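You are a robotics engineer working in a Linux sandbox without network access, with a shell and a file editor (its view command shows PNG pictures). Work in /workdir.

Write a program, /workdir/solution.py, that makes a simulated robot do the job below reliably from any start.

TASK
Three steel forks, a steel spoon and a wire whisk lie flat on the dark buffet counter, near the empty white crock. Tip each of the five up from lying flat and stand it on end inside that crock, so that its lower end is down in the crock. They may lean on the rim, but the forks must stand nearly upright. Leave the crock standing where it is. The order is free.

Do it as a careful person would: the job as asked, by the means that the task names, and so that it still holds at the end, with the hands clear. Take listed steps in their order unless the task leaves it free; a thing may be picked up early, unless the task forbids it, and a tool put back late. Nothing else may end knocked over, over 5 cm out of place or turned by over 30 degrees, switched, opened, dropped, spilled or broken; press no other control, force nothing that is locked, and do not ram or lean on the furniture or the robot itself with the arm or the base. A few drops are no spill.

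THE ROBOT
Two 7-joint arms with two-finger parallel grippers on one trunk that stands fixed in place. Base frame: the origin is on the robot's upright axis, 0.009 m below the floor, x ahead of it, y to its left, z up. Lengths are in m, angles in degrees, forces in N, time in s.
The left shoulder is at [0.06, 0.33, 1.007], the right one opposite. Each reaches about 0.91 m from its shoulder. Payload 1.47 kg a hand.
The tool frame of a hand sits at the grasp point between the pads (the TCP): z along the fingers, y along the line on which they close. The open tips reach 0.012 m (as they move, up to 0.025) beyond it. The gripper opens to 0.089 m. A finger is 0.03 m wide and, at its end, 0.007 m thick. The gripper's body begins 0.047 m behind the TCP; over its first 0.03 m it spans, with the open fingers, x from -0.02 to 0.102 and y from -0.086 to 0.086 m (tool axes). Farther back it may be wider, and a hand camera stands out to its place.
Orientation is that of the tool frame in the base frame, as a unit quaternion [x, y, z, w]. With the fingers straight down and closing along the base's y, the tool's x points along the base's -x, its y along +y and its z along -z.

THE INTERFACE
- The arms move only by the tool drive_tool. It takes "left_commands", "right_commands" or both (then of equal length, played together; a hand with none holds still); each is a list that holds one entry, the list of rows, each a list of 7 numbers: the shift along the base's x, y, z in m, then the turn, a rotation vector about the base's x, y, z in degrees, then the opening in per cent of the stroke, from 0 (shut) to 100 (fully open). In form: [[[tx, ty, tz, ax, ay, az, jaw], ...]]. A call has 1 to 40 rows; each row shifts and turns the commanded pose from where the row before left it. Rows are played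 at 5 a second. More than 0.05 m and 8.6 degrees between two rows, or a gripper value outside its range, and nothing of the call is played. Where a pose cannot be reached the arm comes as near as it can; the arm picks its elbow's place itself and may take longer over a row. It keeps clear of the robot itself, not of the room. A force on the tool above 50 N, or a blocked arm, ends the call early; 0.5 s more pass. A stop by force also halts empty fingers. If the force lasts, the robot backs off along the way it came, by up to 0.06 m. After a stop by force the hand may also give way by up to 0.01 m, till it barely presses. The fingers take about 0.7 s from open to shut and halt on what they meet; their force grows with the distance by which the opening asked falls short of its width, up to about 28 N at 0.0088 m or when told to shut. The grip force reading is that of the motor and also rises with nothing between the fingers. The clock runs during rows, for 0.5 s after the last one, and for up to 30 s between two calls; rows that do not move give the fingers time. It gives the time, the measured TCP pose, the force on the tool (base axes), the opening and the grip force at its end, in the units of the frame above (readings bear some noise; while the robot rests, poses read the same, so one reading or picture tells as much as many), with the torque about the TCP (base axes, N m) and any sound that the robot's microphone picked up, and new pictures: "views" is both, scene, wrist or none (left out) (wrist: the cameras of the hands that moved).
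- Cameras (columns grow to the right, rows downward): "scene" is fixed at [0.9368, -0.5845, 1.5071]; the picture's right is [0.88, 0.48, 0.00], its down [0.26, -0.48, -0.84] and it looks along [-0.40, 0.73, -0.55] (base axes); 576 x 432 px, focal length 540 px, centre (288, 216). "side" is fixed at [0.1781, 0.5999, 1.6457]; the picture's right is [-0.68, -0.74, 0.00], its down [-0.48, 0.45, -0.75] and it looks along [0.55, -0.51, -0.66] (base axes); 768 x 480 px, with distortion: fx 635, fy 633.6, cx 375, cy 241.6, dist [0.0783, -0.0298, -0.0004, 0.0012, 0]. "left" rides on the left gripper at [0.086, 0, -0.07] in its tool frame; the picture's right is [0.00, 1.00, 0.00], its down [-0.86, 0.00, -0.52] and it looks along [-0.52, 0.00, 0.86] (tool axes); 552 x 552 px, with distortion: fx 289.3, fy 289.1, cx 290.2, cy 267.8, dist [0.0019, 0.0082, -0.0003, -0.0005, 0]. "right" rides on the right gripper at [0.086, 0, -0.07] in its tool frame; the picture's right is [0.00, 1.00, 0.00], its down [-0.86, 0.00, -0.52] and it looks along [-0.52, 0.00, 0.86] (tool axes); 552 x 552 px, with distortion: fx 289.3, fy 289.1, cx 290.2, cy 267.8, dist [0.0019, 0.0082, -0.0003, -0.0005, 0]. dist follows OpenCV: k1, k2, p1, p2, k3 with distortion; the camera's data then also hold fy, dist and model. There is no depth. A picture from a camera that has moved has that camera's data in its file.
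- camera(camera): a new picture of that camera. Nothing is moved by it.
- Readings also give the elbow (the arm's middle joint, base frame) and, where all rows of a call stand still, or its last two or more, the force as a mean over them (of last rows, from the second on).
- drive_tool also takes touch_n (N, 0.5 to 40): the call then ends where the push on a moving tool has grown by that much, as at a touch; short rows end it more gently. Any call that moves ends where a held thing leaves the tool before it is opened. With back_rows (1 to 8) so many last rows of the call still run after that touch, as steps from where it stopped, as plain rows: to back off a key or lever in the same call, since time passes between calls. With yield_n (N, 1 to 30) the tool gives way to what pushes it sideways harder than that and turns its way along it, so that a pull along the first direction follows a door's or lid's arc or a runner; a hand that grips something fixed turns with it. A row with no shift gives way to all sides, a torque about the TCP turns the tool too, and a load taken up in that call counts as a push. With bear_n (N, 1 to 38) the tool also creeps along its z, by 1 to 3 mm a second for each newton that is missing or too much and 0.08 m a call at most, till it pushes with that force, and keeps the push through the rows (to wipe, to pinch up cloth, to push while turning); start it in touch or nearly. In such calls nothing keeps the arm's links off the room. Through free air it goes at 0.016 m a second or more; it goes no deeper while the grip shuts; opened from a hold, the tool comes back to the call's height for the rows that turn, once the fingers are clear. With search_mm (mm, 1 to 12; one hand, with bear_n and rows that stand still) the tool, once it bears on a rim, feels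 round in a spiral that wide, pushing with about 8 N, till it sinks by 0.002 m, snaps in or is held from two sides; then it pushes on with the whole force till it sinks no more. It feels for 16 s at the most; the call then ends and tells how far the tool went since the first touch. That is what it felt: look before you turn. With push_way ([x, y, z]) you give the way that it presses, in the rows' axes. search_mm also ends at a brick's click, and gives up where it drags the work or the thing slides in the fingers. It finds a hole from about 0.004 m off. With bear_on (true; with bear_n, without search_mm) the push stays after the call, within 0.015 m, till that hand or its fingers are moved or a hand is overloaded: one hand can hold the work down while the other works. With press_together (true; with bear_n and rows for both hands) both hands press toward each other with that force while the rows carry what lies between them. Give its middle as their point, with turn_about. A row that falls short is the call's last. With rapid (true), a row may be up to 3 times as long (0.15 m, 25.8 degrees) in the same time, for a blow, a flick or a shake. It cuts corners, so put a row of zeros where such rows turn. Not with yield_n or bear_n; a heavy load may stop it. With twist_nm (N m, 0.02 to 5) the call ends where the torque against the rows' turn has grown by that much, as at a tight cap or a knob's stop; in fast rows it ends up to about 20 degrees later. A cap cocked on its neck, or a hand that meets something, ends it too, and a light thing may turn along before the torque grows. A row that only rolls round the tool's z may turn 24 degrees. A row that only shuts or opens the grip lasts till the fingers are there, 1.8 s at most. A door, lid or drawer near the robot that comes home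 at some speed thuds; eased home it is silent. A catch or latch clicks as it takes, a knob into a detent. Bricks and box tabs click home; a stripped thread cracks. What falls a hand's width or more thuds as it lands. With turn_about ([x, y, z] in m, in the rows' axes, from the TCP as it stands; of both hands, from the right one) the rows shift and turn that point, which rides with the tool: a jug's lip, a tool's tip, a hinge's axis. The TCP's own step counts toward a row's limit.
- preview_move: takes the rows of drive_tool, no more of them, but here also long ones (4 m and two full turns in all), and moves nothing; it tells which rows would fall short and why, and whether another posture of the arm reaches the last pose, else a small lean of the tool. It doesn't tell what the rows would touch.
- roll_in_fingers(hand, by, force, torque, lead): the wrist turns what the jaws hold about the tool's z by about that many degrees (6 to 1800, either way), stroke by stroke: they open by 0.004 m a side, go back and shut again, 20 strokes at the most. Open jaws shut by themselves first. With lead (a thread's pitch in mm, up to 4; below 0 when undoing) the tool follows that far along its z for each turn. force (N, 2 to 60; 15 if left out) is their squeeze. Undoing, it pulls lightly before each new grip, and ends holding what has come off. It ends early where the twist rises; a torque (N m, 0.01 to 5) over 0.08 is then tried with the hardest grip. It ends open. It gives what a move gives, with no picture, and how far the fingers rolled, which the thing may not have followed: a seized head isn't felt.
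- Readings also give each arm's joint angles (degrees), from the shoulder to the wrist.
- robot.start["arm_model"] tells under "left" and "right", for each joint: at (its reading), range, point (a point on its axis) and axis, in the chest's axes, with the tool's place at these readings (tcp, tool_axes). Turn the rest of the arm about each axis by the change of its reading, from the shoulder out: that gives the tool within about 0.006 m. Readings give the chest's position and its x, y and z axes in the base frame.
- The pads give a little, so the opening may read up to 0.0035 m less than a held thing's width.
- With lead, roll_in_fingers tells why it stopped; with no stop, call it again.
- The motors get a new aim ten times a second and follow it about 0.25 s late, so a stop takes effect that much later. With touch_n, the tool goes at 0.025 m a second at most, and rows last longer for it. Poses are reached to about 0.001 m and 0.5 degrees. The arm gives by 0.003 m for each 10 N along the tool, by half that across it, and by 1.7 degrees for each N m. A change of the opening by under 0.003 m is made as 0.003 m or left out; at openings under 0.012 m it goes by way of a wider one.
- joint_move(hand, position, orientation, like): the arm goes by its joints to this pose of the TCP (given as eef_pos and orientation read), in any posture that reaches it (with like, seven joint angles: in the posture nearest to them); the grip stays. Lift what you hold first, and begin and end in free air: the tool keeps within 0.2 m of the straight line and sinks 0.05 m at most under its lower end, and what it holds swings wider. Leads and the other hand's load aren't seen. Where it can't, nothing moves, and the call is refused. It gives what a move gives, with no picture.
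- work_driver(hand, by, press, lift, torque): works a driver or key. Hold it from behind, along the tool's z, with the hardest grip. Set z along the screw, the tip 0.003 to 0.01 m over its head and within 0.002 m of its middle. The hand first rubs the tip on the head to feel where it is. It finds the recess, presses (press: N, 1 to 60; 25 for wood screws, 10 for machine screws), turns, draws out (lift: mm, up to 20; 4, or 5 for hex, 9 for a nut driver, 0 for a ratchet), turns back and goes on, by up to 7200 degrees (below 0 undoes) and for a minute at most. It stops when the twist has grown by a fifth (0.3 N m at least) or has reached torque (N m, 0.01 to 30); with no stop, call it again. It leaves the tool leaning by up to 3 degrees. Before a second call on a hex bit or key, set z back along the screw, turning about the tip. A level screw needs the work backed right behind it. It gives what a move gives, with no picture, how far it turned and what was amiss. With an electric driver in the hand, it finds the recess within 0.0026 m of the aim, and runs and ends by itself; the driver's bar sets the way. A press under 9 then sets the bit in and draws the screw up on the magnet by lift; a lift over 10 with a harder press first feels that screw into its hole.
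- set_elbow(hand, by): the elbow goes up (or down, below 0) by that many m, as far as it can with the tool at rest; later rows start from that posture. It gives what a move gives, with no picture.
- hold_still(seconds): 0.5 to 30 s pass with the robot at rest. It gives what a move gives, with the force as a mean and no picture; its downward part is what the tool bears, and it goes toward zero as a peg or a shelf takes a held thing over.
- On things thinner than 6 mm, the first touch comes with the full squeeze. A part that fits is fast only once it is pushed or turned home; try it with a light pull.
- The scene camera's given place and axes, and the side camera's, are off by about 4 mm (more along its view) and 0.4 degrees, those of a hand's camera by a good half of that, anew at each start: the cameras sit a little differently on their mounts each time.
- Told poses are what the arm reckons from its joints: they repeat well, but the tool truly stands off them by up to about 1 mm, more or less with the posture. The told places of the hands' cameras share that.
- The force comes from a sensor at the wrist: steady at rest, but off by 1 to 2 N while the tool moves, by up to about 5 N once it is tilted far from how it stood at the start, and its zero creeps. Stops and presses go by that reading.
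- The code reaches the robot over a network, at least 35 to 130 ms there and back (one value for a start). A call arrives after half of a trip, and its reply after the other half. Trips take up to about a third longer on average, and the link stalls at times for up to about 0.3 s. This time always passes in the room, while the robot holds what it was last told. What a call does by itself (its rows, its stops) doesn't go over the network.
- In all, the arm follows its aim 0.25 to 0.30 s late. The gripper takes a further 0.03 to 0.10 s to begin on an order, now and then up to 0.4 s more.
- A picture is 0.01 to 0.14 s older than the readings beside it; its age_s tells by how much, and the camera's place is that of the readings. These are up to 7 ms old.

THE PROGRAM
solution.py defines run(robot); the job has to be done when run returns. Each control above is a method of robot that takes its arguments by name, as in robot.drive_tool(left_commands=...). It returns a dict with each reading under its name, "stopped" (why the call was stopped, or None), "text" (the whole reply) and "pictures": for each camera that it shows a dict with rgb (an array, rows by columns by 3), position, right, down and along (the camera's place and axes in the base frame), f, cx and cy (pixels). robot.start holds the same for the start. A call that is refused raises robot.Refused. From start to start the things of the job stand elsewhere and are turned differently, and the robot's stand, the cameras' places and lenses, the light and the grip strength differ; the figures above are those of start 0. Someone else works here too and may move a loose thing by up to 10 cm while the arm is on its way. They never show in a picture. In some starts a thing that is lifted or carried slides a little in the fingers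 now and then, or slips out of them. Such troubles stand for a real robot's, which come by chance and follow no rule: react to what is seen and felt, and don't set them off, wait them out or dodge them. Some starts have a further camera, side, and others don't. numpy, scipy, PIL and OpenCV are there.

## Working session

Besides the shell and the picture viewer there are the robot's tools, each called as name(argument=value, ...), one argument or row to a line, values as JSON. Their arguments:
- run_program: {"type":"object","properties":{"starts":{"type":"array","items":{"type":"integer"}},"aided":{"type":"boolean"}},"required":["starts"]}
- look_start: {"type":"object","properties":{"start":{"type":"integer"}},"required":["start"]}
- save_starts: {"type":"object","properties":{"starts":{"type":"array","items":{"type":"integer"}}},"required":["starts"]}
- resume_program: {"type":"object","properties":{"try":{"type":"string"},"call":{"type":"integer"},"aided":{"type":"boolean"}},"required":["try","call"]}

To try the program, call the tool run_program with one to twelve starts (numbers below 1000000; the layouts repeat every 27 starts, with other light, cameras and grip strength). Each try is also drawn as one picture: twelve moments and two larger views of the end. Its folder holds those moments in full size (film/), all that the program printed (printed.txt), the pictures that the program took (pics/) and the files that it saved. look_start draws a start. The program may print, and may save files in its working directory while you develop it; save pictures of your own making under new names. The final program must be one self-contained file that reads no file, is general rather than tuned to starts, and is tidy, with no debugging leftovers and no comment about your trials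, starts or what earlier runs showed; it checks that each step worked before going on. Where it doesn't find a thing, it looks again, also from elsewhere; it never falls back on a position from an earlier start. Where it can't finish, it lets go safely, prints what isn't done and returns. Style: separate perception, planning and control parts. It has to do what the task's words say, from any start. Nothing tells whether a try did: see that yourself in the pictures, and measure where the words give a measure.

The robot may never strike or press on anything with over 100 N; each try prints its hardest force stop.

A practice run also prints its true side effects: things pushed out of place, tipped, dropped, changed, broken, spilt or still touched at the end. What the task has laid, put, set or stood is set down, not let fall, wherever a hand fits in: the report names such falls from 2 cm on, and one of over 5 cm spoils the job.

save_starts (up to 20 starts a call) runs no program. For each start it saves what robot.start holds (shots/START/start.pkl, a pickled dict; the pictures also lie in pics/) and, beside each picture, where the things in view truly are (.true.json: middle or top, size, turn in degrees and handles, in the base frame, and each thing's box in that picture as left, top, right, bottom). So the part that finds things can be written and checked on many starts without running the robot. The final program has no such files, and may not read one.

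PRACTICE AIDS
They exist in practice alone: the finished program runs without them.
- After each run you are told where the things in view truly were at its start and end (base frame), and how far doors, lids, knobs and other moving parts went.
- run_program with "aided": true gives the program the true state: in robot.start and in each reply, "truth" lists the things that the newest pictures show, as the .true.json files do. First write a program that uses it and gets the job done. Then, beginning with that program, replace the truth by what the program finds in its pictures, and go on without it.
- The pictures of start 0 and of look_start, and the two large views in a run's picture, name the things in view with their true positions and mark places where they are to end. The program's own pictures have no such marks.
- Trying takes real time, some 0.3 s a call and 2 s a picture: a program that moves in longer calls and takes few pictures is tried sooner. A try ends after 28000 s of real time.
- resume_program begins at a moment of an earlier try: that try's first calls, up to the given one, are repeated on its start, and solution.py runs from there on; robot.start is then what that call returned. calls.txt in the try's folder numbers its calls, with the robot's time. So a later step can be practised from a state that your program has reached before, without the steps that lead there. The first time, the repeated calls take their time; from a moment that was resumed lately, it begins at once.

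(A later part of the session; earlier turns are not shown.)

```bash
cd /workdir && cat src/e_kin.py src/f_plan.py
```

```text
# ======================================================================================
# Planning
# ======================================================================================

class Kinematics:
    """Forward and inverse kinematics of one arm, for many postures at once (radians)."""

    def __init__(self, start, side):
        model = start["arm_model"][side]
        chest, axes = np.array(start["chest position"]), np.array(start["chest axes"])
        self.at = np.radians(model["at"])
        low, high = np.array(model["range"]).T
        self.low = np.radians(np.maximum(low + 10, [-180, -180, -180, -180, -115, -52, -180]))
        self.high = np.radians(np.minimum(high - 10, [180, 180, 180, 180, 115, 180, 180]))
        self.points = chest + np.array(model["point"]) @ axes
        self.axes = np.array(model["axis"]) @ axes
        self.axes /= np.linalg.norm(self.axes, axis=1, keepdims=True)
        self.tcp = chest + np.array(model["tcp"]) @ axes
        self.tool = Rot.from_matrix((np.array(model["tool_axes"]) @ axes).T).as_matrix()
        self.shoulder = self.points[0]
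        self.cross = np.array([np.cross(np.eye(3), a) for a in self.axes])

    def forward(self, q):
        """TCP places, tool axes, joint places and joint axes for the postures q (n x 7)."""
        turn, shift = np.tile(np.eye(3), (len(q), 1, 1)), np.zeros((len(q), 3))
        points, axes = [], []
        for point, axis, k, angle in zip(self.points, self.axes, self.cross, (q - self.at).T):
            points.append(turn @ point + shift)
            axes.append(turn @ axis)
            angle = angle[:, None, None]
            turn = turn @ (np.eye(3) + np.sin(angle) * k + (1 - np.cos(angle)) * (k @ k))
            shift = points[-1] - turn @ point
        return turn @ self.tcp + shift, turn @ self.tool, np.stack(points, 1), np.stack(axes, 1)

    def tools(self, q):
        return [Pose(*tool) for tool in zip(*self.forward(np.array(q))[:2])]

    def forearms(self, q):
        """For each posture: the arm from the elbow to the wrist, as rows of x, y, z and radius."""
        return [np.column_stack([np.linspace(joints[3], joints[5], 5), [0.065] * 5]) for joints in self.forward(q)[2]]

    def descend(self, q, place, turn, steps, relax=0.0, lever=0.25):
        """Damped least squares toward a pose; relax draws the elbow up, lever weighs the turn."""
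        for step in range(steps + 1):
            tcp, tool, points, axes = self.forward(q)
            twist = Rot.from_matrix(turn @ tool.transpose(0, 2, 1)).as_rotvec()
            error = np.hstack([place - tcp, lever * twist])
            if step == steps:
                return q, np.linalg.norm(error, axis=1)
            jac = np.concatenate([np.cross(axes, tcp[:, None] - points), lever * axes], 2)
            wish = -relax * (step < steps - 6) * self.strain_slope(q)
            rest = error - np.einsum("nji,nj->ni", jac, wish)
            normal = jac.transpose(0, 2, 1) @ jac + 2e-4 * np.eye(6)
            change = wish + (jac @ np.linalg.solve(normal, rest[..., None]))[..., 0]
            change /= np.maximum(1, np.abs(change).max(1, keepdims=True) / 0.4)
            q = np.clip(q + change, self.low, self.high)

    EASE = np.array([0.0, 0.0, 0.6, 0.0, 0.25, 0.0, 0.0])

    def overshoot(self, q):
        return q - np.clip(q, self.low + 0.3, self.high - 0.3)

    def strain(self, q):
        return (self.EASE * q**2 + 4 * self.overshoot(q)**2).sum(-1)

    def strain_slope(self, q):
        return self.EASE * q + 4 * self.overshoot(q)

    def postures(self, place, turn):
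        """Postures that reach the pose, the easiest first."""
        d = place - self.shoulder
        heading = np.arctan2(d[1], d[0]) * np.sign(self.axes[0][2])
        seeds = np.array([[heading, 0.3, 0, 1.8, q5, 0.5, q7] for q5 in (-1, 0, 1) for q7 in (-2.2, 0, 2.2)])
        q, error = self.descend(seeds, place, turn, 40, 0.3)
        q = q[error < 5e-4]
        return q[np.argsort(self.strain(q))]


def hand_balls(opening):
    """The gripper as rows of x, y, z and radius in the tool's axes."""
    pad, tip = opening / 2, 0.025 - 1.6 * opening ** 2
    balls = [(0.09, 0, -0.08, 0.026), (0.06, 0, -0.115, 0.02), (-0.043, 0, -0.098, 0.023)]
    balls += [(0, 0, z, 0.042) for z in (-0.11, -0.15, -0.19, -0.23, -0.27)]
    for side in (-1, 1):
        balls += [(x, side * (pad + 0.004), tip - 0.004, 0.004) for x in (-0.011, 0, 0.011)]
        balls += [(x, side * (pad + 0.006), z, 0.006) for x in (-0.009, 0.009) for z in (0.006, -0.01)]
        balls += [(0, side * (pad + 0.016), -0.03, 0.016), (0, side * (0.035 + pad / 2), -0.055, 0.02),
                  (0, side * 0.02, -0.075, 0.034)]
    return np.array(balls)


def utensil_balls(utensil):
    """The utensil as rows of x, y, z and radius."""
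    if utensil.shape is WHISK:
        x = WHISK.stations(24)
        return np.column_stack([utensil.at(x), WHISK.half_width(x)])
    points = utensil.pose(outline(utensil.shape, 20)[0])
    return np.column_stack([points, np.full(len(points), 0.0015)])


def carried(balls, pose):
    return np.column_stack([pose(balls[:, :3]), balls[:, 3]])


# The buffet's other things may stand anywhere in these boxes: their low and high corners,
# reckoned from the crock into the counter, to the left and up.
SURROUNDINGS = np.array([[(0.125, -1, 0.1), (1, 1, 1)],  # cereal dispensers
                         [(-0.65, 0.4, -1), (1, 1, 0.34)],  # milk jug, fruit bowl and chafing dish
                         [(0, -1, -1), (1, -0.16, 0.2)],  # toaster
                         [(-0.29, -1, -1), (-0.03, -0.21, 0.03)],  # bread board
                         [(-0.17, -1, -1), (-0.05, -0.25, 0.1)]])  # loaves


@dataclass
class Scene:
    """What is known of the room."""
    counter: Pose
    crock: np.ndarray
    lying: list
    standing: list
    idle_hand: np.ndarray

    def gap(self, balls, lying=True, give=0.0):
        """The least gap between these balls and the things of the scene; utensils may give a little."""
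        centres, radii = balls[:, :3], balls[:, 3]
        x, y, z = (centres - self.crock).T
        beside = np.maximum(np.hypot(x, y) - CROCK_RADIUS, CROCK_BORE - np.hypot(x, y))
        gaps = [np.hypot(beside.clip(0), (z - CROCK_HEIGHT).clip(0))]
        others = np.vstack([self.idle_hand] + [utensil_balls(u) for u in self.standing + self.lying * lying])
        gaps.append((cdist(centres, others[:, :3]) - others[:, 3]).min(1) + give)
        return (np.min(gaps + [z] * lying, 0) - radii).min()

    def room(self, balls):
        """How far these balls keep out of the surroundings; below zero if they reach in."""
        places = ((balls[:, :3] - self.crock) @ self.counter.turn)[:, None]
        return (np.maximum(SURROUNDINGS[:, 0] - places, places - SURROUNDINGS[:, 1]).max(2) - balls[:, 3:]).min()


@dataclass
class Grasp:
    tool: Pose  # where the fingers shut
    held: Utensil  # in the tool's axes
    station: float  # where along the utensil the fingers hold it
    opening: float
    grounded: bool = False  # the fingertips shut along the counter
    dragged: bool = False  # the utensil is drawn to this pose along the counter
    posture: np.ndarray = None  # with the tool at HOVER above its pose

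    @property
    def foot(self):
        return self.held.shape.foot

    @property
    def width(self):
        return 2 * self.held.shape.half_width(self.station)

    @property
    def by_wires(self):
        return self.held.shape is WHISK and self.station > 0

    @property
    def slack(self):
        """How much wider the fingers open to let go in the crock."""
        return 0.048 if self.by_wires else 0.007

    def balls(self):
        return np.vstack([hand_balls(self.width), utensil_balls(self.held)])


@dataclass
class Insertion:
    way_in: list  # tool poses from above the rim to the crock's floor
    way_over: list  # from there toward the rim
    way_out: list
    standing: Utensil  # as it comes to rest
    posture: np.ndarray  # at the first pose
    cost: float


HOVER = 0.06
SAME_POSTURE = 2.0  # no joint differs by more between postures with the wrist wound the same way
FINGER_CORNER = np.array([-0.015, 0.0, 0.024])
TILTS = (0, 20, 35, 50, -20)  # of fingers that pinch a fork or spoon on the counter, by choice
HEAD = 0.058  # the station at which a fork or spoon is widest
BRINK = -0.045  # the station of a fork or spoon that is laid on the counter's edge
# Where on the rim each kind leans, by choice: bearings from the far side toward the left.
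RESTS = {SPOON: (-45, -65, -25, 60, -110, 180), WHISK: (45, 65, 20, 0, -45),
         FORK: (125, -125, 180, 137, -137, 170, -170, 112, -112, 155, -155, -97, 97, -85, 85)}
# How far from there its foot is set, and through what share of its lean the fingers guide it.
RUNS = {SPOON: 0.027, WHISK: 0.031, FORK: 0.023}
GUIDED = {SPOON: 0.75, WHISK: 0.87, FORK: 0.75}


class Planner:
    """Chooses grasps, places in the crock and ways between them that one arm can do."""

    def __init__(self, kinematics, scene):
        self.arm, self.scene = kinematics, scene
        self.random, self.variety = np.random.default_rng(0), 0.0
        self.blocked = []  # how the held utensil was to stand where it did not get down

    @property
    def outward(self):
        return heading_of(self.scene.crock - self.arm.shoulder)

    def ranked(self, choices):
        """Orders pairs of cost and choice; with some variety a choice that failed is not repeated."""
        return [choice for _, choice in sorted(choices, key=lambda c: c[0] + self.variety * self.random.random())]

    def posture_for(self, poses, near, within=np.inf):
        """A posture for the first pose from which the arm can follow the others, or None."""
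        first = self.arm.postures(poses[0].place, poses[0].turn)
        roomy = np.array([self.scene.room(forearm) for forearm in self.arm.forearms(first)]) > 0
        elbow_up = np.abs(first[:, 2]) < 0.6 + 0.25 * self.variety
        first = first[roomy & elbow_up & (np.abs(first - near).max(1) < within)]
        q, cost = first, self.arm.strain(first) + 0.1 * ((first - near) ** 2).sum(1)
        for pose in poses[1:] if len(first) else []:
            after, error = self.arm.descend(q, pose.place, pose.turn, 15)
            q, cost = after, cost + np.where(error < 5e-4, self.arm.strain(after) / len(poses), np.inf)
        return first[cost.argmin()] if np.isfinite(cost).any() else None

    def tip_grasps(self, utensil, ways, tilts, stations, height=0.0):
        """The fingertips go down to that height on both sides of the utensil; first choices first."""
        for way, tilt, skew, station in itertools.product(ways, tilts, (0, -15, 15, -30, 30), stations):
            heading = heading_of(utensil.pose.turn[:, 0]) + way
            spot = utensil.pose([station, 0, height + abs(FINGER_CORNER[0] * np.sin(np.radians(tilt)))])
            square, tool = (Pose(spot - FINGER_CORNER[2] * turn[:, 2], turn)
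                            for turn in (tool_turn(heading, tilt), tool_turn(heading + skew, tilt)))
            opening = 2 * utensil.shape.half_width(station) + 0.021 + abs(skew) / 2000
            cost = abs(wrap(heading - self.outward)) / 120 + tilts.index(tilt) / 3 + abs(skew) / 8
            yield (cost + 2 * stations.index(station),
                   Grasp(tool, Utensil(utensil.shape, square.inverse() @ utensil.pose), station, opening, not height))

    def round_grasps(self, whisk, ways, cants, stations):
        """The fingers come down round the whisk, and may lean to either side of it; first choices first."""
        axis = whisk.pose.turn[:, 0]
        for way, tilt, cant, station in itertools.product(ways, range(-20, 31, 10), cants, stations):
            heading = heading_of(axis) + way
            turn = spin(axis, cant) @ tool_turn(heading, tilt)
            tool = Pose(whisk.at(station) - 0.008 * turn[:, 2], turn)
            opening = 2 * WHISK.half_width(station + 0.015) + 0.02
            balls = carried(hand_balls(opening), tool)
            tool = tool.moved(max(0, whisk.pose.place[2] - (balls[:, 2] - balls[:, 3]).min()) * UP)
            cost = abs(wrap(heading - self.outward)) / 90 + abs(tilt) / 20 + (cant / 10) ** 2 + stations.index(station)
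            yield cost + 1.3, Grasp(tool, Utensil(WHISK, tool.inverse() @ whisk.pose), station, opening)

    def lifting_grasps(self, utensil):
        """Grasps to carry the utensil lying: on the whisk's handle, or where flatware rises from the counter."""
        if utensil.shape is WHISK:
            return self.round_grasps(utensil, (0, 180), range(-45, 46, 15), (-0.05, -0.08, -0.115))
        return self.tip_grasps(utensil, (0, 180), TILTS, (HEAD,) if utensil.shape.turned_over else (-0.002, 0.018))

    def handle_grasps(self, utensil):
        """The pads take the whole end of a handle that stands out over the counter's edge."""
        station = utensil.shape.x[0] + 0.011
        for tilt in (45, 38, 30):
            turn = tool_turn(heading_of(utensil.pose.turn[:, 0]), tilt)
            tool = Pose(utensil.pose([station, 0, -0.01]) - turn @ FINGER_CORNER, turn)
            yield -tilt / 10, Grasp(tool, Utensil(utensil.shape, tool.inverse() @ utensil.pose), station, 0.036)

    def whisk_grasps(self, whisk):
        """The fingers slant onto the top of the handle from over the wires, or take the cone of wires."""
        yield from self.tip_grasps(whisk, (180,), (38, 32), (-0.036,), 0.009)
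        yield from self.round_grasps(whisk, (0,), range(-16, 17, 8), (0.04, 0.07))

    def around(self, utensil):
        """The scene with every other utensil as an obstacle, even close to the counter."""
        others = [u for u in self.scene.standing + self.scene.lying if u is not utensil]
        return replace(self.scene, lying=[], standing=others)

    def roomy(self, balls, utensil=None, margin=0.01):
        """Whether these balls keep that margin from everything but the counter and that utensil."""
        return min(self.around(utensil).gap(balls, False), self.scene.room(balls)) > margin

    def doable(self, choices, utensil, near):
        """Those of the grasps that the open hand can come down to, the best first."""
        def intrusion(grasp):
            return max(0, 0.005 - self.scene.room(carried(hand_balls(grasp.opening), grasp.tool)))

        others = self.around(utensil)
        for grasp in self.ranked((cost + intrusion(grasp) / 0.005, grasp) for cost, grasp in choices):
            poses = [grasp.tool.moved(HOVER * UP), grasp.tool]
            above, down = (carried(hand_balls(grasp.opening), pose) for pose in poses)
            if min(others.room(above) + 0.005, others.gap(above, False), others.gap(down, False)) > 0.001:
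                grasp.posture = self.posture_for(poses, near)
                if grasp.posture is not None:
                    yield grasp

    def overhangs(self, utensil):
        """Whether the handle stands out far enough for the fingers to pass the counter's edge."""
        end, brink = self.scene.counter.inverse()(utensil.at(np.array([utensil.shape.x[0], BRINK])))[:, 0]
        return end < -0.028 and brink - end > 0.03

    def end_grasp(self, utensil, near, pose=None):
        """The best grasp to stand the utensil in the crock with, as it lies or from that pose; or None."""
        laid = Utensil(utensil.shape, pose or utensil.pose)
        if laid.shape is not WHISK and not self.overhangs(laid):
            return None
        choices = self.whisk_grasps(laid) if laid.shape is WHISK else self.handle_grasps(laid)
        plans = ((self.insertion(grasp, grasp.posture), grasp) for grasp in self.doable(choices, utensil, near))
        found = list(itertools.islice((pair for pair in plans if pair[0]), 1 if laid.shape is WHISK else 3))
        return min(found, key=lambda pair: pair[0].cost)[1] if found else None

    def brink_poses(self, utensil):
        """Places for a fork or spoon with its handle out over the counter's edge."""
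        counter = self.scene.counter
        for left, swing in itertools.product(np.arange(-0.18, 0.31, 0.02), (0, -15, 15)):
            turn = spin(UP, swing) @ counter.turn
            pose = Pose(counter([0, left, 0]) - BRINK * turn[:, 0], turn)
            yield np.linalg.norm(pose.place - utensil.pose.place) / 0.05 + abs(left) / 0.15 + abs(swing) / 15, pose

    def lengthwise_poses(self, whisk):
        """Places for the whisk at which it points toward the arm or away from it."""
        counter = self.scene.counter
        for inland, left, swing in itertools.product((0.13, 0.16), (0.14, 0.18, 0.22, 0.26), (0, 25, -25, 180, 155, -155)):
            pose = Pose(counter([inland, left, 0]), spin(UP, swing) @ counter.turn)
            yield np.linalg.norm(pose.place - whisk.pose.place) / 0.05 + abs(whisk.pose.twist_to(pose)[2]) / 40, pose

    def handier_poses(self, utensil):
        """Places on the counter that are nearer to the arm than where the utensil lies."""
        reach = np.linalg.norm(utensil.pose.place - self.arm.shoulder)
        for inland, left in itertools.product((0.005, 0.045), np.arange(-0.15, 0.28, 0.03)):
            place = self.scene.counter([utensil.shape.x[-1] + inland, left, 0])
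            if np.linalg.norm(place - self.arm.shoulder) < reach - 0.03:
                yield np.linalg.norm(place - self.arm.shoulder) / 0.03, Pose(place, utensil.pose.turn)

    def drag(self, utensil, near):
        """The grasps with which a fork or spoon is drawn by one end toward the open counter, or None."""
        counter, others = self.scene.counter, self.around(utensil)
        least = min(0.003, others.gap(utensil_balls(utensil), False) - 0.001)
        toward = heading_of(counter([0.1, 0.05, 0]) - utensil.pose.place)
        for grasp in self.doable(self.tip_grasps(utensil, (0, 180), TILTS, (HEAD, -0.07)), utensil, near):
            for shift in 0.06 * level(toward + np.array([0, 30, -30, 60, -60, 90, -90])):
                swept = np.vstack([carried(grasp.balls(), grasp.tool.moved(part)) for part in np.linspace(0, shift, 7)])
                laid = replace(grasp, tool=grasp.tool.moved(shift), dragged=True)
                if (counter.inverse()(utensil.pose.place + shift)[0] > 0.04 and others.gap(swept, False) > least
                        and any(self.doable([(0, laid)], utensil, grasp.posture))):
                    return grasp, laid
        return None

    def transfer(self, utensil, near):
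        """The grasps with which the utensil is taken and laid where its end is easier to take, or None."""
        grasps = list(itertools.islice(self.doable(self.lifting_grasps(utensil), utensil, near), 6))
        if not grasps and utensil.shape is not WHISK:
            return self.drag(utensil, near)
        ready = self.lengthwise_poses(utensil) if utensil.shape is WHISK else self.brink_poses(utensil)
        for choices, final in ((ready, True), (self.handier_poses(utensil), False)):
            for pose in self.ranked(choices):
                if not self.roomy(utensil_balls(Utensil(utensil.shape, pose)), utensil, 0.02):
                    continue
                for grasp in grasps:
                    laid = replace(grasp, tool=pose @ grasp.held.pose.inverse())
                    if any(self.doable([(0, laid)], utensil, grasp.posture)):
                        if not final or self.end_grasp(utensil, laid.posture, pose):
                            return grasp, laid
                        break
        return None

    def next_step(self, near):
        """The utensil to take next, its grasp and, unless it goes into the crock, where to lay it; or None."""
        lying = self.ranked((WANTED.index(u.shape) * 5 - self.overhangs(u), u) for u in self.scene.lying)
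        due = [u for u in lying if u.shape == lying[0].shape]
        in_the_way = [u for u in lying if u not in due and u.shape is not WHISK and not self.overhangs(u)]
        for to_stand, to_move in ((due, due + in_the_way), (lying, [])):
            for utensil in to_stand:
                grasp = self.end_grasp(utensil, near)
                if grasp:
                    return utensil, grasp, None
            for utensil in to_move:
                grasps = self.transfer(utensil, near)
                if grasps:
                    return utensil, *grasps
        return None

    @staticmethod
    def upright(grasp, foot, heading, toward=0.0, lean=0.0):
        """The tool's pose with the utensil on that foot, leaning that way, and the fingers on that heading."""
        low, high = grasp.held.at(grasp.foot), grasp.held.at(-grasp.foot)
        turn = Rot.align_vectors([UP, level(heading)], [unit(high - low), UP], [1e4, 1])[0].as_matrix()
        turn = spin(level(toward + 90), lean) @ turn
        return Pose(foot - turn @ low, turn)

    def resting_lean(self, grasp, foot, heading, toward):
        """How far the utensil leans that way until it touches the crock's wall."""
        balls = carried(utensil_balls(grasp.held), self.upright(grasp, np.zeros(3), heading))
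        leans = np.arange(0, 40, 0.25)
        x, y, z = (balls[:, :3] @ spin(level(toward + 90), -leans) + foot - self.scene.crock).T
        touching = (np.hypot(x, y) + balls[:, 3:] > CROCK_BORE) & (z < CROCK_HEIGHT + 0.004)
        return leans[touching.any(0).argmax()]

    def stances(self, grasp):
        """Ways for the held utensil to stand: its foot, the fingers' heading, the way it leans, the
        share of that lean through which the fingers guide it, and how far others may have to give."""
        shape = grasp.held.shape
        taken = [other.at(other.shape.foot) for other in self.scene.standing + self.blocked]
        face = heading_of((self.upright(grasp, np.zeros(3), 0) @ grasp.held.pose).turn[:, 2])
        for (rank, bearing), heading in itertools.product(enumerate(RESTS[shape]), range(-50, 51, 10)):
            askew = 0 if grasp.by_wires else wrap(2 * (heading + face - bearing)) / 2
            toward = self.outward + bearing + askew * (shape != SPOON)  # only the spoon rolls on its foot
            foot = self.at_crock(*CROCK_BORE * level(bearing)[:2], CROCK_FLOOR)
            foot = foot - (RUNS[shape] + 0.007 * abs(np.tan(np.radians(toward - self.outward - bearing)))) * level(toward)
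            crowding = sum(max(0, 0.02 - np.linalg.norm((foot - other)[:2])) for other in taken)
            for guided, give in itertools.product((GUIDED[shape], 0.55), (0, 0.004, 0.008)):
                cost = rank + abs(askew) / 20 + abs(heading) / 30 + 3 * (1 - guided) + (give + crowding) / 0.0005
                if abs(askew) <= 40:
                    yield cost, (cost, foot, self.outward + heading, toward, guided, give)

    def insertion(self, grasp, near, within=np.inf):
        """The best way to stand the held utensil in a free place in the crock, or None."""
        def clear(balls, poses, margin):
            swept = np.vstack([carried(balls, pose) for pose in poses])
            return min(self.scene.gap(swept, False, give), self.scene.room(swept)) > margin

        out_of_reach = set()
        for cost, foot, heading, toward, guided, give in self.ranked(self.stances(grasp)):
            lean = self.resting_lean(grasp, foot, heading, toward)
            way_over = [self.upright(grasp, foot, heading, toward, share * guided * lean) for share in (0.3, 0.65, 1)]
            back = way_over[-1].moved(-0.06 * way_over[-1].turn[:, 2])
            way_out = [back, back.moved(0.04 * UP - 0.04 * level(self.outward))]
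            if not (clear(utensil_balls(grasp.held), way_over, 0.001)
                    and clear(hand_balls(grasp.width + grasp.slack), way_over[-1:] + way_out, 0.003)):
                continue
            for tilt_back in (0, 8, 16):
                way_in = [self.upright(grasp, foot + (CROCK_HEIGHT + 0.01) * UP, heading, self.outward, -tilt_back),
                          self.upright(grasp, foot + 0.06 * UP, heading), way_over[0].moved(0.012 * UP), way_over[0]]
                if (*foot, heading, tilt_back) not in out_of_reach and clear(grasp.balls(), way_in, 0.002):
                    posture = self.posture_for(way_in + way_over[-1:] + way_out, near, within)
                    if posture is not None:
                        self.dbg = np.round([heading_of(foot + 0.02 * level(toward) - self.scene.crock) - self.outward, heading - self.outward, lean, 100 * guided, tilt_back, 1e3 * give]).astype(int).tolist()
                        rest = self.upright(grasp, foot, heading, toward, lean) @ grasp.held.pose
                        return Insertion(way_in, way_over[1:], way_out, Utensil(grasp.held.shape, rest), posture, cost)
                    out_of_reach.add((*foot, heading, tilt_back))
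        return None

    def at_crock(self, ahead, left, up):
        return self.scene.crock + spin(UP, self.outward) @ [ahead, left, up]

    def tipping_poses(self, grasp, heading):
        """Poses with the held utensil on end just over the counter, near where it lay.

        It leans away from the counter's edge, so that it would not topple to the floor.
        """
        ahead, left, _ = (grasp.tool(grasp.held.pose.place) - self.scene.crock) @ spin(UP, self.outward)
        if grasp.by_wires:  # the counter bears the handle meanwhile, or it would turn in the fingers
            feet = [self.at_crock(ahead - back, side, 0.007) for side in (left, 0.16) for back in (0.02, 0.06, -0.02, 0.1)]
            return [self.upright(grasp, foot, heading, heading, lean) for lean in (15, 30) for foot in feet]
        inland = heading_of(self.scene.counter.turn[:, 0])
        choices = itertools.product((0.03, 0.075), (-0.11, -0.15), (np.clip(left, -0.08, 0.15), -0.08),
                                    ((50, 20), (-60, 20), (0, 0)), (0, -25, 25))
        return [self.upright(grasp, self.at_crock(ahead, side, up), heading + veer, inland + aside * np.sign(side + 0.045), lean)
                for up, ahead, side, (aside, lean), veer in choices]

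    def peering_poses(self, left):
        """Poses from which the hand's camera looks over the rim into the crock."""
        return [Pose(self.at_crock(ahead, left, up), tool_turn(self.outward - 200 * left, tilt))
                for ahead in (-0.14, -0.18) for up in (0.22, 0.27) for tilt in (55, 45)]

    def sweep(self, postures, balls):
        """For each posture: the middle of the hand's load on the plan, and its lowest height."""
        centres = np.array([tool(balls[:, :3]) for tool in self.arm.tools(postures)])
        return np.column_stack([centres[..., :2].mean(1), (centres[..., 2] - balls[:, 3]).min(1)])

    def passable(self, way, balls):
        """Whether the load and the forearm keep clear all the way, or as clear as at its ends."""
        def gaps(postures):
            for tool, forearm in zip(self.arm.tools(postures), self.arm.forearms(postures)):
                moving = np.vstack([carried(balls, tool), forearm])
                yield self.scene.gap(moving), self.scene.room(moving)

        margins = np.min([(0.015, 0.015), *gaps(way[[0, -1]])], 0) - 0.003
        return all((pair > margins).all() for pair in gaps(way))

    def routes(self, start, goal, balls):
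        """Ways, as rows of postures, that lead to the goal without touching anything.

        The joints turn evenly while the middle of the hand's load goes straight and its lowest
        point changes height evenly; where that is blocked the way bulges up, aside or toward the robot.
        """
        straight = np.linspace(*self.sweep([start, goal], balls), 25)
        bulges = itertools.product((0, -0.05, -0.1, -0.16), (0, 0.06, -0.06, 0.12, -0.12), (0, 0.03, 0.08, 0.15))
        for bulge in sorted(bulges, key=np.linalg.norm):
            way = np.linspace(start, goal, len(straight))
            wanted = straight + np.outer(np.sin(np.linspace(0, np.pi, len(way))), spin(UP, self.outward) @ bulge)
            for _ in range(3):
                tcp, turn = self.arm.forward(way)[:2]
                way[1:-1] = self.arm.descend(way, tcp + wanted - self.sweep(way, balls), turn, 4, lever=0.05)[0][1:-1]
            if self.passable(way, balls):
                yield way

    def stops(self, way, balls):
        """As few postures of the way as keep to it when the joints turn evenly from one to the next."""
        wanted = self.sweep(way, balls)
        for count in range(len(way), 1, -1):
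            leg = np.linspace(way[0], way[count - 1], count)
            if (np.abs(self.sweep(leg, balls) - wanted[:count]) < [0.1, 0.1, 0.02]).all() and self.passable(leg, balls):
                break
        return [leg[-1]] + (self.stops(way[count - 1:], balls) if count < len(way) else [])
```

```bash
cd /workdir && cat src/g_act.py
```

```text
# ======================================================================================
# Control
# ======================================================================================

class Trouble(Exception):
    """A step did not work."""


class Arm:
    STROKE = 0.0887

    def __init__(self, robot, side):
        self.robot, self.side, self.reply, self.jaw = robot, side, robot.start, 100.0
        self.kinematics = Kinematics(robot.start, side)
        self.camera_rise = 0.0  # makes heights that are seen agree with those that are felt

    @property
    def tool(self):
        return Pose(np.array(self.reply[f"{self.side}_eef_pos"]),
                    Rot.from_quat(self.reply[f"{self.side}_orientation"]).as_matrix())

    @property
    def posture(self):
        return np.radians(self.reply[f"{self.side}_joint angles"])

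    @property
    def width(self):
        return self.reply[f"{self.side}_grip_width"]

    @property
    def holding(self):
        return self.jaw == 0 and self.width > 0.002

    def play(self, rows, **options):
        """Plays the rows; gives the reason if they were stopped."""
        for first in range(0, len(rows), 40):
            chunk = np.array(rows[first:first + 40], float).tolist()
            self.reply = self.robot.drive_tool(**{f"{self.side}_commands": [chunk]}, **options)
            if self.reply["stopped"]:
                break
        return self.reply["stopped"]

    def drive(self, poses, step=0.015, **options):
        """Goes straight from pose to pose; gives the reason if it was stopped."""
        rows = []
        for start, end in zip([self.tool] + poses, poses):
            shift, twist = end.place - start.place, start.twist_to(end)
            count = int(max(np.linalg.norm(shift) / step, np.linalg.norm(twist) / 5)) + 1
            rows += [[*shift / count, *twist / count, self.jaw]] * count
        return self.play(rows, **options)

    def set_opening(self, opening, settle=0, **options):
        before, self.jaw = self.jaw, min(100.0, 100 * opening / self.STROKE)
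        self.play([[0] * 6 + [jaw] for jaw in [before] * settle + [self.jaw] * 3], **options)

    def glide(self, way):
        """Takes the tool along the way, easing in and out; gives False, unmoved, if the arm would fall short."""
        poses = [self.tool] + self.kinematics.tools(way[1:])
        lengths = np.cumsum([0] + [np.linalg.norm([*(b.place - a.place) / 0.035, *a.twist_to(b) / 8]) + 1e-6
                                   for a, b in zip(poses, poses[1:])])
        speeds = np.convolve(np.ones(int(lengths[-1]) + 1), np.ones(4))
        marks = np.append(0, np.cumsum(speeds)) / speeds.sum() * lengths[-1] * (1 - 1e-9)
        places = interp1d(lengths, [pose.place for pose in poses], axis=0)(marks)
        turns = Slerp(lengths, Rot.from_matrix([pose.turn for pose in poses]))(marks)

        def rows(kept):
            twists = (turns[kept[1:]] * turns[kept[:-1]].inv()).as_rotvec(degrees=True)
            return np.column_stack([np.diff(places[kept], axis=0), twists, np.full(len(twists), self.jaw)]).tolist()

        sketch = rows(np.linspace(0, len(marks) - 1, min(len(marks), 41)).round().astype(int))
        if f"{self.side} hand would fall short" in self.robot.preview_move(**{f"{self.side}_commands": [sketch]}):
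            return False
        stopped = self.play(rows(np.arange(len(marks))))
        if stopped or np.linalg.norm(self.tool.place - places[-1]) > 0.01:
            raise Trouble(stopped or "the arm fell short")
        return True

    def swing(self, postures):
        """Goes by the joints from posture to posture; gives False if one of them is refused."""
        for posture, tool in zip(postures, self.kinematics.tools(postures)):
            try:
                self.reply = self.robot.joint_move(hand=self.side, position=tool.place.tolist(),
                                                   orientation=Rot.from_matrix(tool.turn).as_quat().tolist(),
                                                   like=np.degrees(posture).tolist())
            except self.robot.Refused:
                return False
            if self.reply["stopped"]:
                raise Trouble(self.reply["stopped"])
        return True

    def lookout(self, inward):
        """A pose high before the shoulder, clear of the counter, looking that far inward."""
        shoulder = self.kinematics.shoulder
        return Pose(shoulder + [0.39, 0, 0.27], tool_turn(-np.sign(shoulder[1]) * inward, 45))

    def swing_to(self, pose):
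        """Goes to a pose well clear of everything, in an easy posture."""
        postures = self.kinematics.postures(pose.place, pose.turn)
        if not any(self.swing([posture]) for posture in postures):
            raise Trouble(f"the {self.side} arm does not reach its lookout")

    def view(self):
        self.play([[0] * 6 + [self.jaw]], views="wrist")
        view = View(self.reply["pictures"][self.side], self.tool, self.width)
        view.origin[2] += self.camera_rise
        return view


class Job:
    """Stands the utensils in the crock with one arm, while the other one watches from the side."""

    def __init__(self, robot):
        self.robot = robot
        self.arms = [Arm(robot, "left"), Arm(robot, "right")]
        self.arm = self.watcher = self.scene = self.planner = None
        self.sighting = None  # where the watching hand's camera sees the crock
        self.inside = []  # the latest views into the crock
        self.touched = False  # the counter's height has been felt

    def look_around(self):
        """Finds the crock from afar; gives its place and the views of both hands."""
        views = [View(self.robot.start["pictures"]["scene"])]
        for inward in (20, -15, 50):
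            for arm in self.arms:
                arm.swing_to(arm.lookout(inward))
                views.append(arm.view())
            crock = find_crock(views)
            if crock is not None:
                return crock, views[-2:]
        raise Trouble("the crock was not found")

    def take_up_stations(self):
        crock, views = self.look_around()
        self.arm, self.watcher = sorted(self.arms, key=lambda arm: np.linalg.norm(arm.kinematics.shoulder - crock))
        ahead = heading_of(crock)
        side = np.sign(self.watcher.kinematics.shoulder[1])
        self.watcher.swing_to(Pose(crock + spin(UP, ahead) @ [-0.33, side * 0.4, 0.42], tool_turn(ahead - side * 55, 65)))
        rough_edge = find_counter(views, crock) or Pose(crock - 0.25 * level(ahead), spin(UP, ahead))
        self.scene = Scene(rough_edge, crock, [], [], carried(hand_balls(Arm.STROKE) + [0, 0, 0, 0.04], self.watcher.tool))
        self.planner = Planner(self.arm.kinematics, self.scene)
        self.sighting, _ = fit_crock([self.watcher.view()], crock, 0.01)

    def travel(self, poses, grasp=None, like=None):
        """Goes through free air to the first of these poses that it finds a way to.

        Gliding is gentler to a load; going by the joints also brings the elbow back into place.
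        """
        arm, planner = self.arm, self.planner
        balls = hand_balls(arm.width) if grasp is None else grasp.balls()
        poses = [pose for pose in poses if planner.roomy(carried(balls, pose))] or poses[:1]
        for gliding, pose in itertools.product((like is not None, like is None), poses):
            goal = planner.posture_for([pose], *((arm.posture,) if like is None else (like, SAME_POSTURE)))
            ways = [] if goal is None else planner.routes(arm.posture, goal, balls)
            for way in itertools.islice(ways, 4 if gliding else 1):
                if arm.glide(way) if gliding else arm.swing(planner.stops(way, balls)):
                    return
        raise Trouble("no free way was found for the arm")

    def withdraw(self):
        """Takes the hand up and back from the counter, and the arm into an easy posture."""
        tool, lookout = self.arm.tool, self.arm.lookout(0)
        try:
            self.travel([lookout])
        except Trouble:
            self.arm.drive([tool.moved(0.04 * UP - 0.04 * tool.turn[:, 2]), Pose(lookout.place, tool.turn)], 0.03)
            self.arm.swing_to(lookout)

    def check_crock(self, watched):
        """Follows the crock if the watching hand sees it moved; gives whether it stands where it was."""
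        shift = crock_shift(watched, self.sighting)
        for place in [self.sighting, self.scene.crock, *(u.pose.place for u in self.scene.standing),
                      *(view.origin for view in self.inside)]:
            place += shift
        self.crock_dbg = np.round(shift * 1e3, 1)
        return not shift.any()

    def look_over(self, inland, shift, tilt):
        """Views of the counter from a row of places that far in from its edge, shifted to the left."""
        self.arm.set_opening(Arm.STROKE)
        counter, views = self.scene.counter, []
        for left in (0.26, 0.12, -0.02, -0.16):
            self.travel([Pose(counter([inland + farther, left + shift, 0.22]), tool_turn(heading, tilt))
                         for farther in (0, 0.04, -0.04, 0.08)
                         for heading in (heading_of(counter.turn[:, 0]), self.planner.outward)])
            views.append(self.arm.view())
        self.check_crock(self.watcher.view())
        return views

    def map_scene(self, views):
        """Finds the crock and the counter's edge closely, and looks into the empty crock."""
        self.scene.crock, _ = fit_crock(views, self.scene.crock, 0.01)
        counter = find_counter(views, self.scene.crock)
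        if counter is None:
            raise Trouble("the counter's edge was not found")
        self.scene.counter = counter
        self.look_inside()

    def survey(self, shift):
        """Finds what lies on the counter, and looks farther back if a utensil is unaccounted for."""
        scene, views = self.scene, self.look_over(-0.07, shift, 46)
        if not (self.touched or scene.standing):
            self.map_scene(views)
        scene.lying = find_utensils(views, scene, self.missing())
        if len(scene.lying) < len(self.missing()):
            scene.lying = find_utensils(self.look_over(0.04, shift, 52), scene, self.missing())
        if len(scene.lying + scene.standing) > len(WANTED):  # one of them did not stay in the crock
            scene.standing = [utensil for utensil in scene.standing if utensil.score > 0]

    def missing(self):
        """The kinds of the utensils that have not been seen standing in the crock."""
        done = Counter(utensil.shape for utensil in self.scene.standing if utensil.score > 0) if self.scene else {}
        return list((Counter(WANTED) - Counter(done)).elements())

    def correct_heights(self, rise):
        """Moves all that has been seen up or down to where the counter was felt."""
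        self.touched, self.arm.camera_rise = True, rise
        for place in [self.scene.crock, self.scene.counter.place, *(u.pose.place for u in self.scene.lying),
                      *(view.origin for view in self.inside)]:
            place[2] += rise

    def aim(self, utensil, grasp):
        """Brings the open fingers close over the utensil and corrects the grasp by a last look."""
        hover = grasp.tool.moved(HOVER * UP)
        wide = utensil.shape is WHISK and self.planner.roomy(carried(hand_balls(Arm.STROKE), hover), utensil, 0.002)
        self.arm.set_opening(Arm.STROKE if wide else grasp.opening)  # wide fingers hide less of the whisk
        self.travel([hover], like=grasp.posture)
        if utensil.shape is not WHISK and self.arm.drive([grasp.tool.moved(0.03 * UP)], touch_n=5):
            raise Trouble("something is in the way of the fingers")
        seen = fit_utensil(utensil, [self.arm.view()], LYING)
        self.aimed = seen.score
        if seen.score < 0.5 or np.linalg.norm(seen.pose.place - utensil.pose.place) > 0.02:
            self.scene.lying.remove(utensil)
            raise Trouble(f"the {utensil.shape.name} is no longer where it was")
        if wide:
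            self.arm.set_opening(grasp.opening)
        seen.pose.place[2] = utensil.pose.place[2]
        grasp.tool = seen.pose @ utensil.pose.inverse() @ grasp.tool
        utensil.pose = seen.pose

    def pinch(self, grasp):
        """Feels for the counter on both sides of the utensil and shuts the fingers along it."""
        over = grasp.tool.moved(0.7 * (self.arm.tool.place - grasp.tool.place) * UP)
        touch = (self.arm.drive([over, grasp.tool.moved(0.009 * UP)], 0.003, touch_n=3)
                 or self.arm.drive([grasp.tool.moved(-0.02 * UP)], 0.001, touch_n=1.5))
        above = self.arm.tool.place[2] - grasp.tool.place[2]
        if not touch or above > (0.005 if self.touched else 0.01):
            raise Trouble("the fingers did not come down on the counter")
        if not self.touched:
            self.correct_heights(above)
        self.arm.set_opening(0, settle=3, bear_n=2)

    def clasp(self, grasp):
        """Lowers the fingers round the whisk or a handle's free end, and shuts them."""
        over = grasp.tool.moved(0.9 * (self.arm.tool.place - grasp.tool.place) * UP)
        if self.arm.drive([over, grasp.tool], touch_n=3):
            if self.arm.tool.place[2] > grasp.tool.place[2] + 0.006:
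                raise Trouble("the fingers came down on something")
            self.arm.drive([self.arm.tool.moved(0.003 * UP)])
        self.arm.set_opening(0)

    def pick(self, utensil, grasp):
        try:
            self.aim(utensil, grasp)
            (self.pinch if grasp.grounded else self.clasp)(grasp)
            grasp.tool = self.arm.tool
            self.arm.drive([grasp.tool.moved(0.004 * UP)], 0.002)
            if not self.arm.holding or self.arm.width > grasp.width + 0.02:
                self.arm.set_opening(grasp.opening)
                raise Trouble(f"the fingers missed the {utensil.shape.name}")
        except Trouble:
            self.arm.drive([self.arm.tool.moved(0.04 * UP)])
            raise
        self.scene.lying.remove(utensil)
        if not grasp.by_wires and self.arm.drive([grasp.tool.moved(0.03 * UP)], 0.008):
            raise Trouble(f"the {utensil.shape.name} did not come up with the fingers")

    def lay(self, grasp):
        """Lays the held utensil on the counter, with the tool at the grasp's pose."""
        self.travel([grasp.tool.moved(0.03 * UP)], grasp, grasp.posture)
        self.arm.drive([grasp.tool], 0.004, touch_n=2.5)
        laid = grasp.tool @ grasp.held.pose
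        place = np.append(laid.place[:2], self.scene.crock[2])
        self.scene.lying.append(Utensil(grasp.held.shape, Pose(place, spin(UP, heading_of(laid.turn[:, 0])))))
        self.arm.set_opening(grasp.opening)
        self.arm.drive([grasp.tool.moved(HOVER * UP)])

    def shift(self, utensil, grasp, laid):
        """Moves the utensil to another place on the counter."""
        self.pick(utensil, grasp)
        laid.tool.place[2] = grasp.tool.place[2]
        self.lay(laid)

    def drag(self, utensil, grasp, laid):
        """Draws the utensil to another place, with the fingertips on the counter."""
        shift = laid.tool.place - grasp.tool.place
        try:
            self.aim(utensil, grasp)
            self.pinch(grasp)
            self.arm.drive([self.arm.tool.moved(shift)], 0.005, bear_n=1.5)
            self.arm.set_opening(grasp.opening)
            utensil.pose = utensil.pose.moved(shift)
        finally:
            self.arm.drive([self.arm.tool.moved(HOVER * UP)])

    def inspect(self, grasp):
        """Checks the hold and the crock's place; gives whether both are still as they were."""
        watched = self.watcher.view()
        steady = self.check_crock(watched)
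        if grasp.by_wires:
            before, tool = grasp.held, self.arm.tool
            seen = fit_hanging_whisk(Utensil(WHISK, tool @ before.pose), [self.arm.view(), watched], grasp.station)
            if np.linalg.norm(seen.at(grasp.foot) - tool(before.at(grasp.foot))) > 0.008 and seen.score > 0.35:
                grasp.held, steady = Utensil(WHISK, tool.inverse() @ seen.pose, seen.score), False
        if not self.arm.holding:
            raise Trouble(f"the {grasp.held.shape.name} slipped out of the fingers")
        return steady

    def plan_insertion(self, grasp, within=np.inf):
        plan = self.planner.insertion(grasp, self.arm.posture, within)
        if plan is None:
            raise Trouble("no free place was found in the crock")
        return plan

    def lower(self, plan):
        """Sets the utensil on the crock's floor and leans it over; backs out and gives False if blocked."""
        lowest = plan.way_in[-1]
        if not self.arm.drive(plan.way_in[1:-1], 0.005, touch_n=2):
            self.arm.drive([lowest.moved(-0.012 * UP)], 0.001, touch_n=1.5)
        self.higher = higher = self.arm.tool.place[2] - lowest.place[2] + 0.0015
        if self.arm.holding and higher < 0.018:
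            self.arm.drive([self.arm.tool.moved(0.0015 * UP)])
            self.arm.drive([pose.moved(higher * UP) for pose in plan.way_over], 0.002, touch_n=1.2)
            self.arm.drive([self.arm.tool.moved(-0.006 * UP)], 0.0007, touch_n=1.0)  # a foot that drops may skid
            return True
        passed = [pose for pose in plan.way_in[1:] if pose.place[2] > self.arm.tool.place[2]]
        self.arm.drive(passed[::-1] + plan.way_in[:1], 0.01)
        return False

    def insert(self, grasp, plan):
        """Lowers the upright utensil into the crock, elsewhere if it is blocked; gives how it should stand."""
        self.planner.blocked = []
        for attempt in range(6):
            self.travel(plan.way_in[:1], grasp, plan.posture)
            if self.inspect(grasp) or attempt >= 2:
                if self.lower(plan):
                    self.arm.set_opening(self.arm.width + grasp.slack)
                    self.arm.drive(plan.way_out, 0.01)
                if not self.arm.holding:
                    return plan.standing
                self.planner.blocked.append(plan.standing)
            plan = self.plan_insertion(grasp, SAME_POSTURE)
        raise Trouble("the way into the crock is blocked")

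    def stand(self, utensil, grasp):
        """Takes the utensil by its end, tips it up and stands it in the crock."""
        self.pick(utensil, grasp)
        plan = self.plan_insertion(grasp)
        self.travel(self.planner.tipping_poses(grasp, heading_of(plan.way_in[0].turn[:, 2])), grasp, plan.posture)
        tipped, posture = self.arm.tool, self.arm.posture
        try:
            self.confirm(self.insert(grasp, plan))
        finally:
            if self.arm.holding:
                self.travel([tipped], grasp, posture)

    def look_inside(self):
        self.arm.set_opening(Arm.STROKE)
        views = []
        for left in (0.07, -0.07):
            self.travel(self.planner.peering_poses(left))
            views.append(self.arm.view())
        self.inside = views

    def confirm(self, expected):
        """Looks from two sides whether the utensil stands in the crock as it was meant to."""
        self.scene.standing.append(expected)
        earlier = self.inside
        self.look_inside()
        if expected.shape is WHISK:
            seen = find_standing_whisk(self.inside, self.scene.crock)
        else:
            seen = find_standing_flatware(expected, self.inside, earlier)
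        self.stood = seen and (round(seen.score, 2), np.round(1e3 * (seen.at(0.0) - expected.at(0.0))))
        if seen is None:
            raise Trouble(f"the {expected.shape.name} is not seen standing where it was set")
        self.scene.standing[-1] = seen

    def advance(self):
        """Does the next step; if it fails with the utensil in hand, lays that back where it was."""
        step = self.planner.next_step(self.arm.posture)
        if step is None:
            raise Trouble("nothing that is left can be taken")
        utensil, grasp, laid = step
        try:
            if laid:
                (self.drag if laid.dragged else self.shift)(utensil, grasp, laid)
            else:
                self.stand(utensil, grasp)
        finally:
            if self.arm.holding:
                self.lay(grasp)

    def let_go(self):
        """Sets a held thing down on whatever is under it."""
        if self.arm.holding:
            self.arm.drive([self.arm.tool.moved(-0.3 * UP)], 0.005, touch_n=2)
            self.arm.set_opening(self.arm.width + 0.02)

    def work(self):
        self.take_up_stations()
        failures = 0
        for step in range(40):
            if not self.missing() or failures > 5:
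                break
            repeats = max(0, failures - 1)
            try:
                self.let_go()
                if repeats:
                    self.withdraw()
                if failures or not step:
                    self.survey((0.0, -0.07, 0.03)[repeats % 3])
                self.planner.variety = 2 * repeats
                self.advance()
                failures = 0
            except (Trouble, self.robot.Refused) as trouble:
                print(f"Looking again: {trouble}")
                failures += 1
        self.let_go()
        self.withdraw()


def run(robot):
    job = Job(robot)
    try:
        job.work()
    except (Trouble, robot.Refused) as trouble:
        print(f"Stopped: {trouble}")
    for shape in job.missing():
        print(f"Not done: a {shape.name} is not known to stand in the crock")
    if not job.missing():
        print("All five stand in the crock")
```

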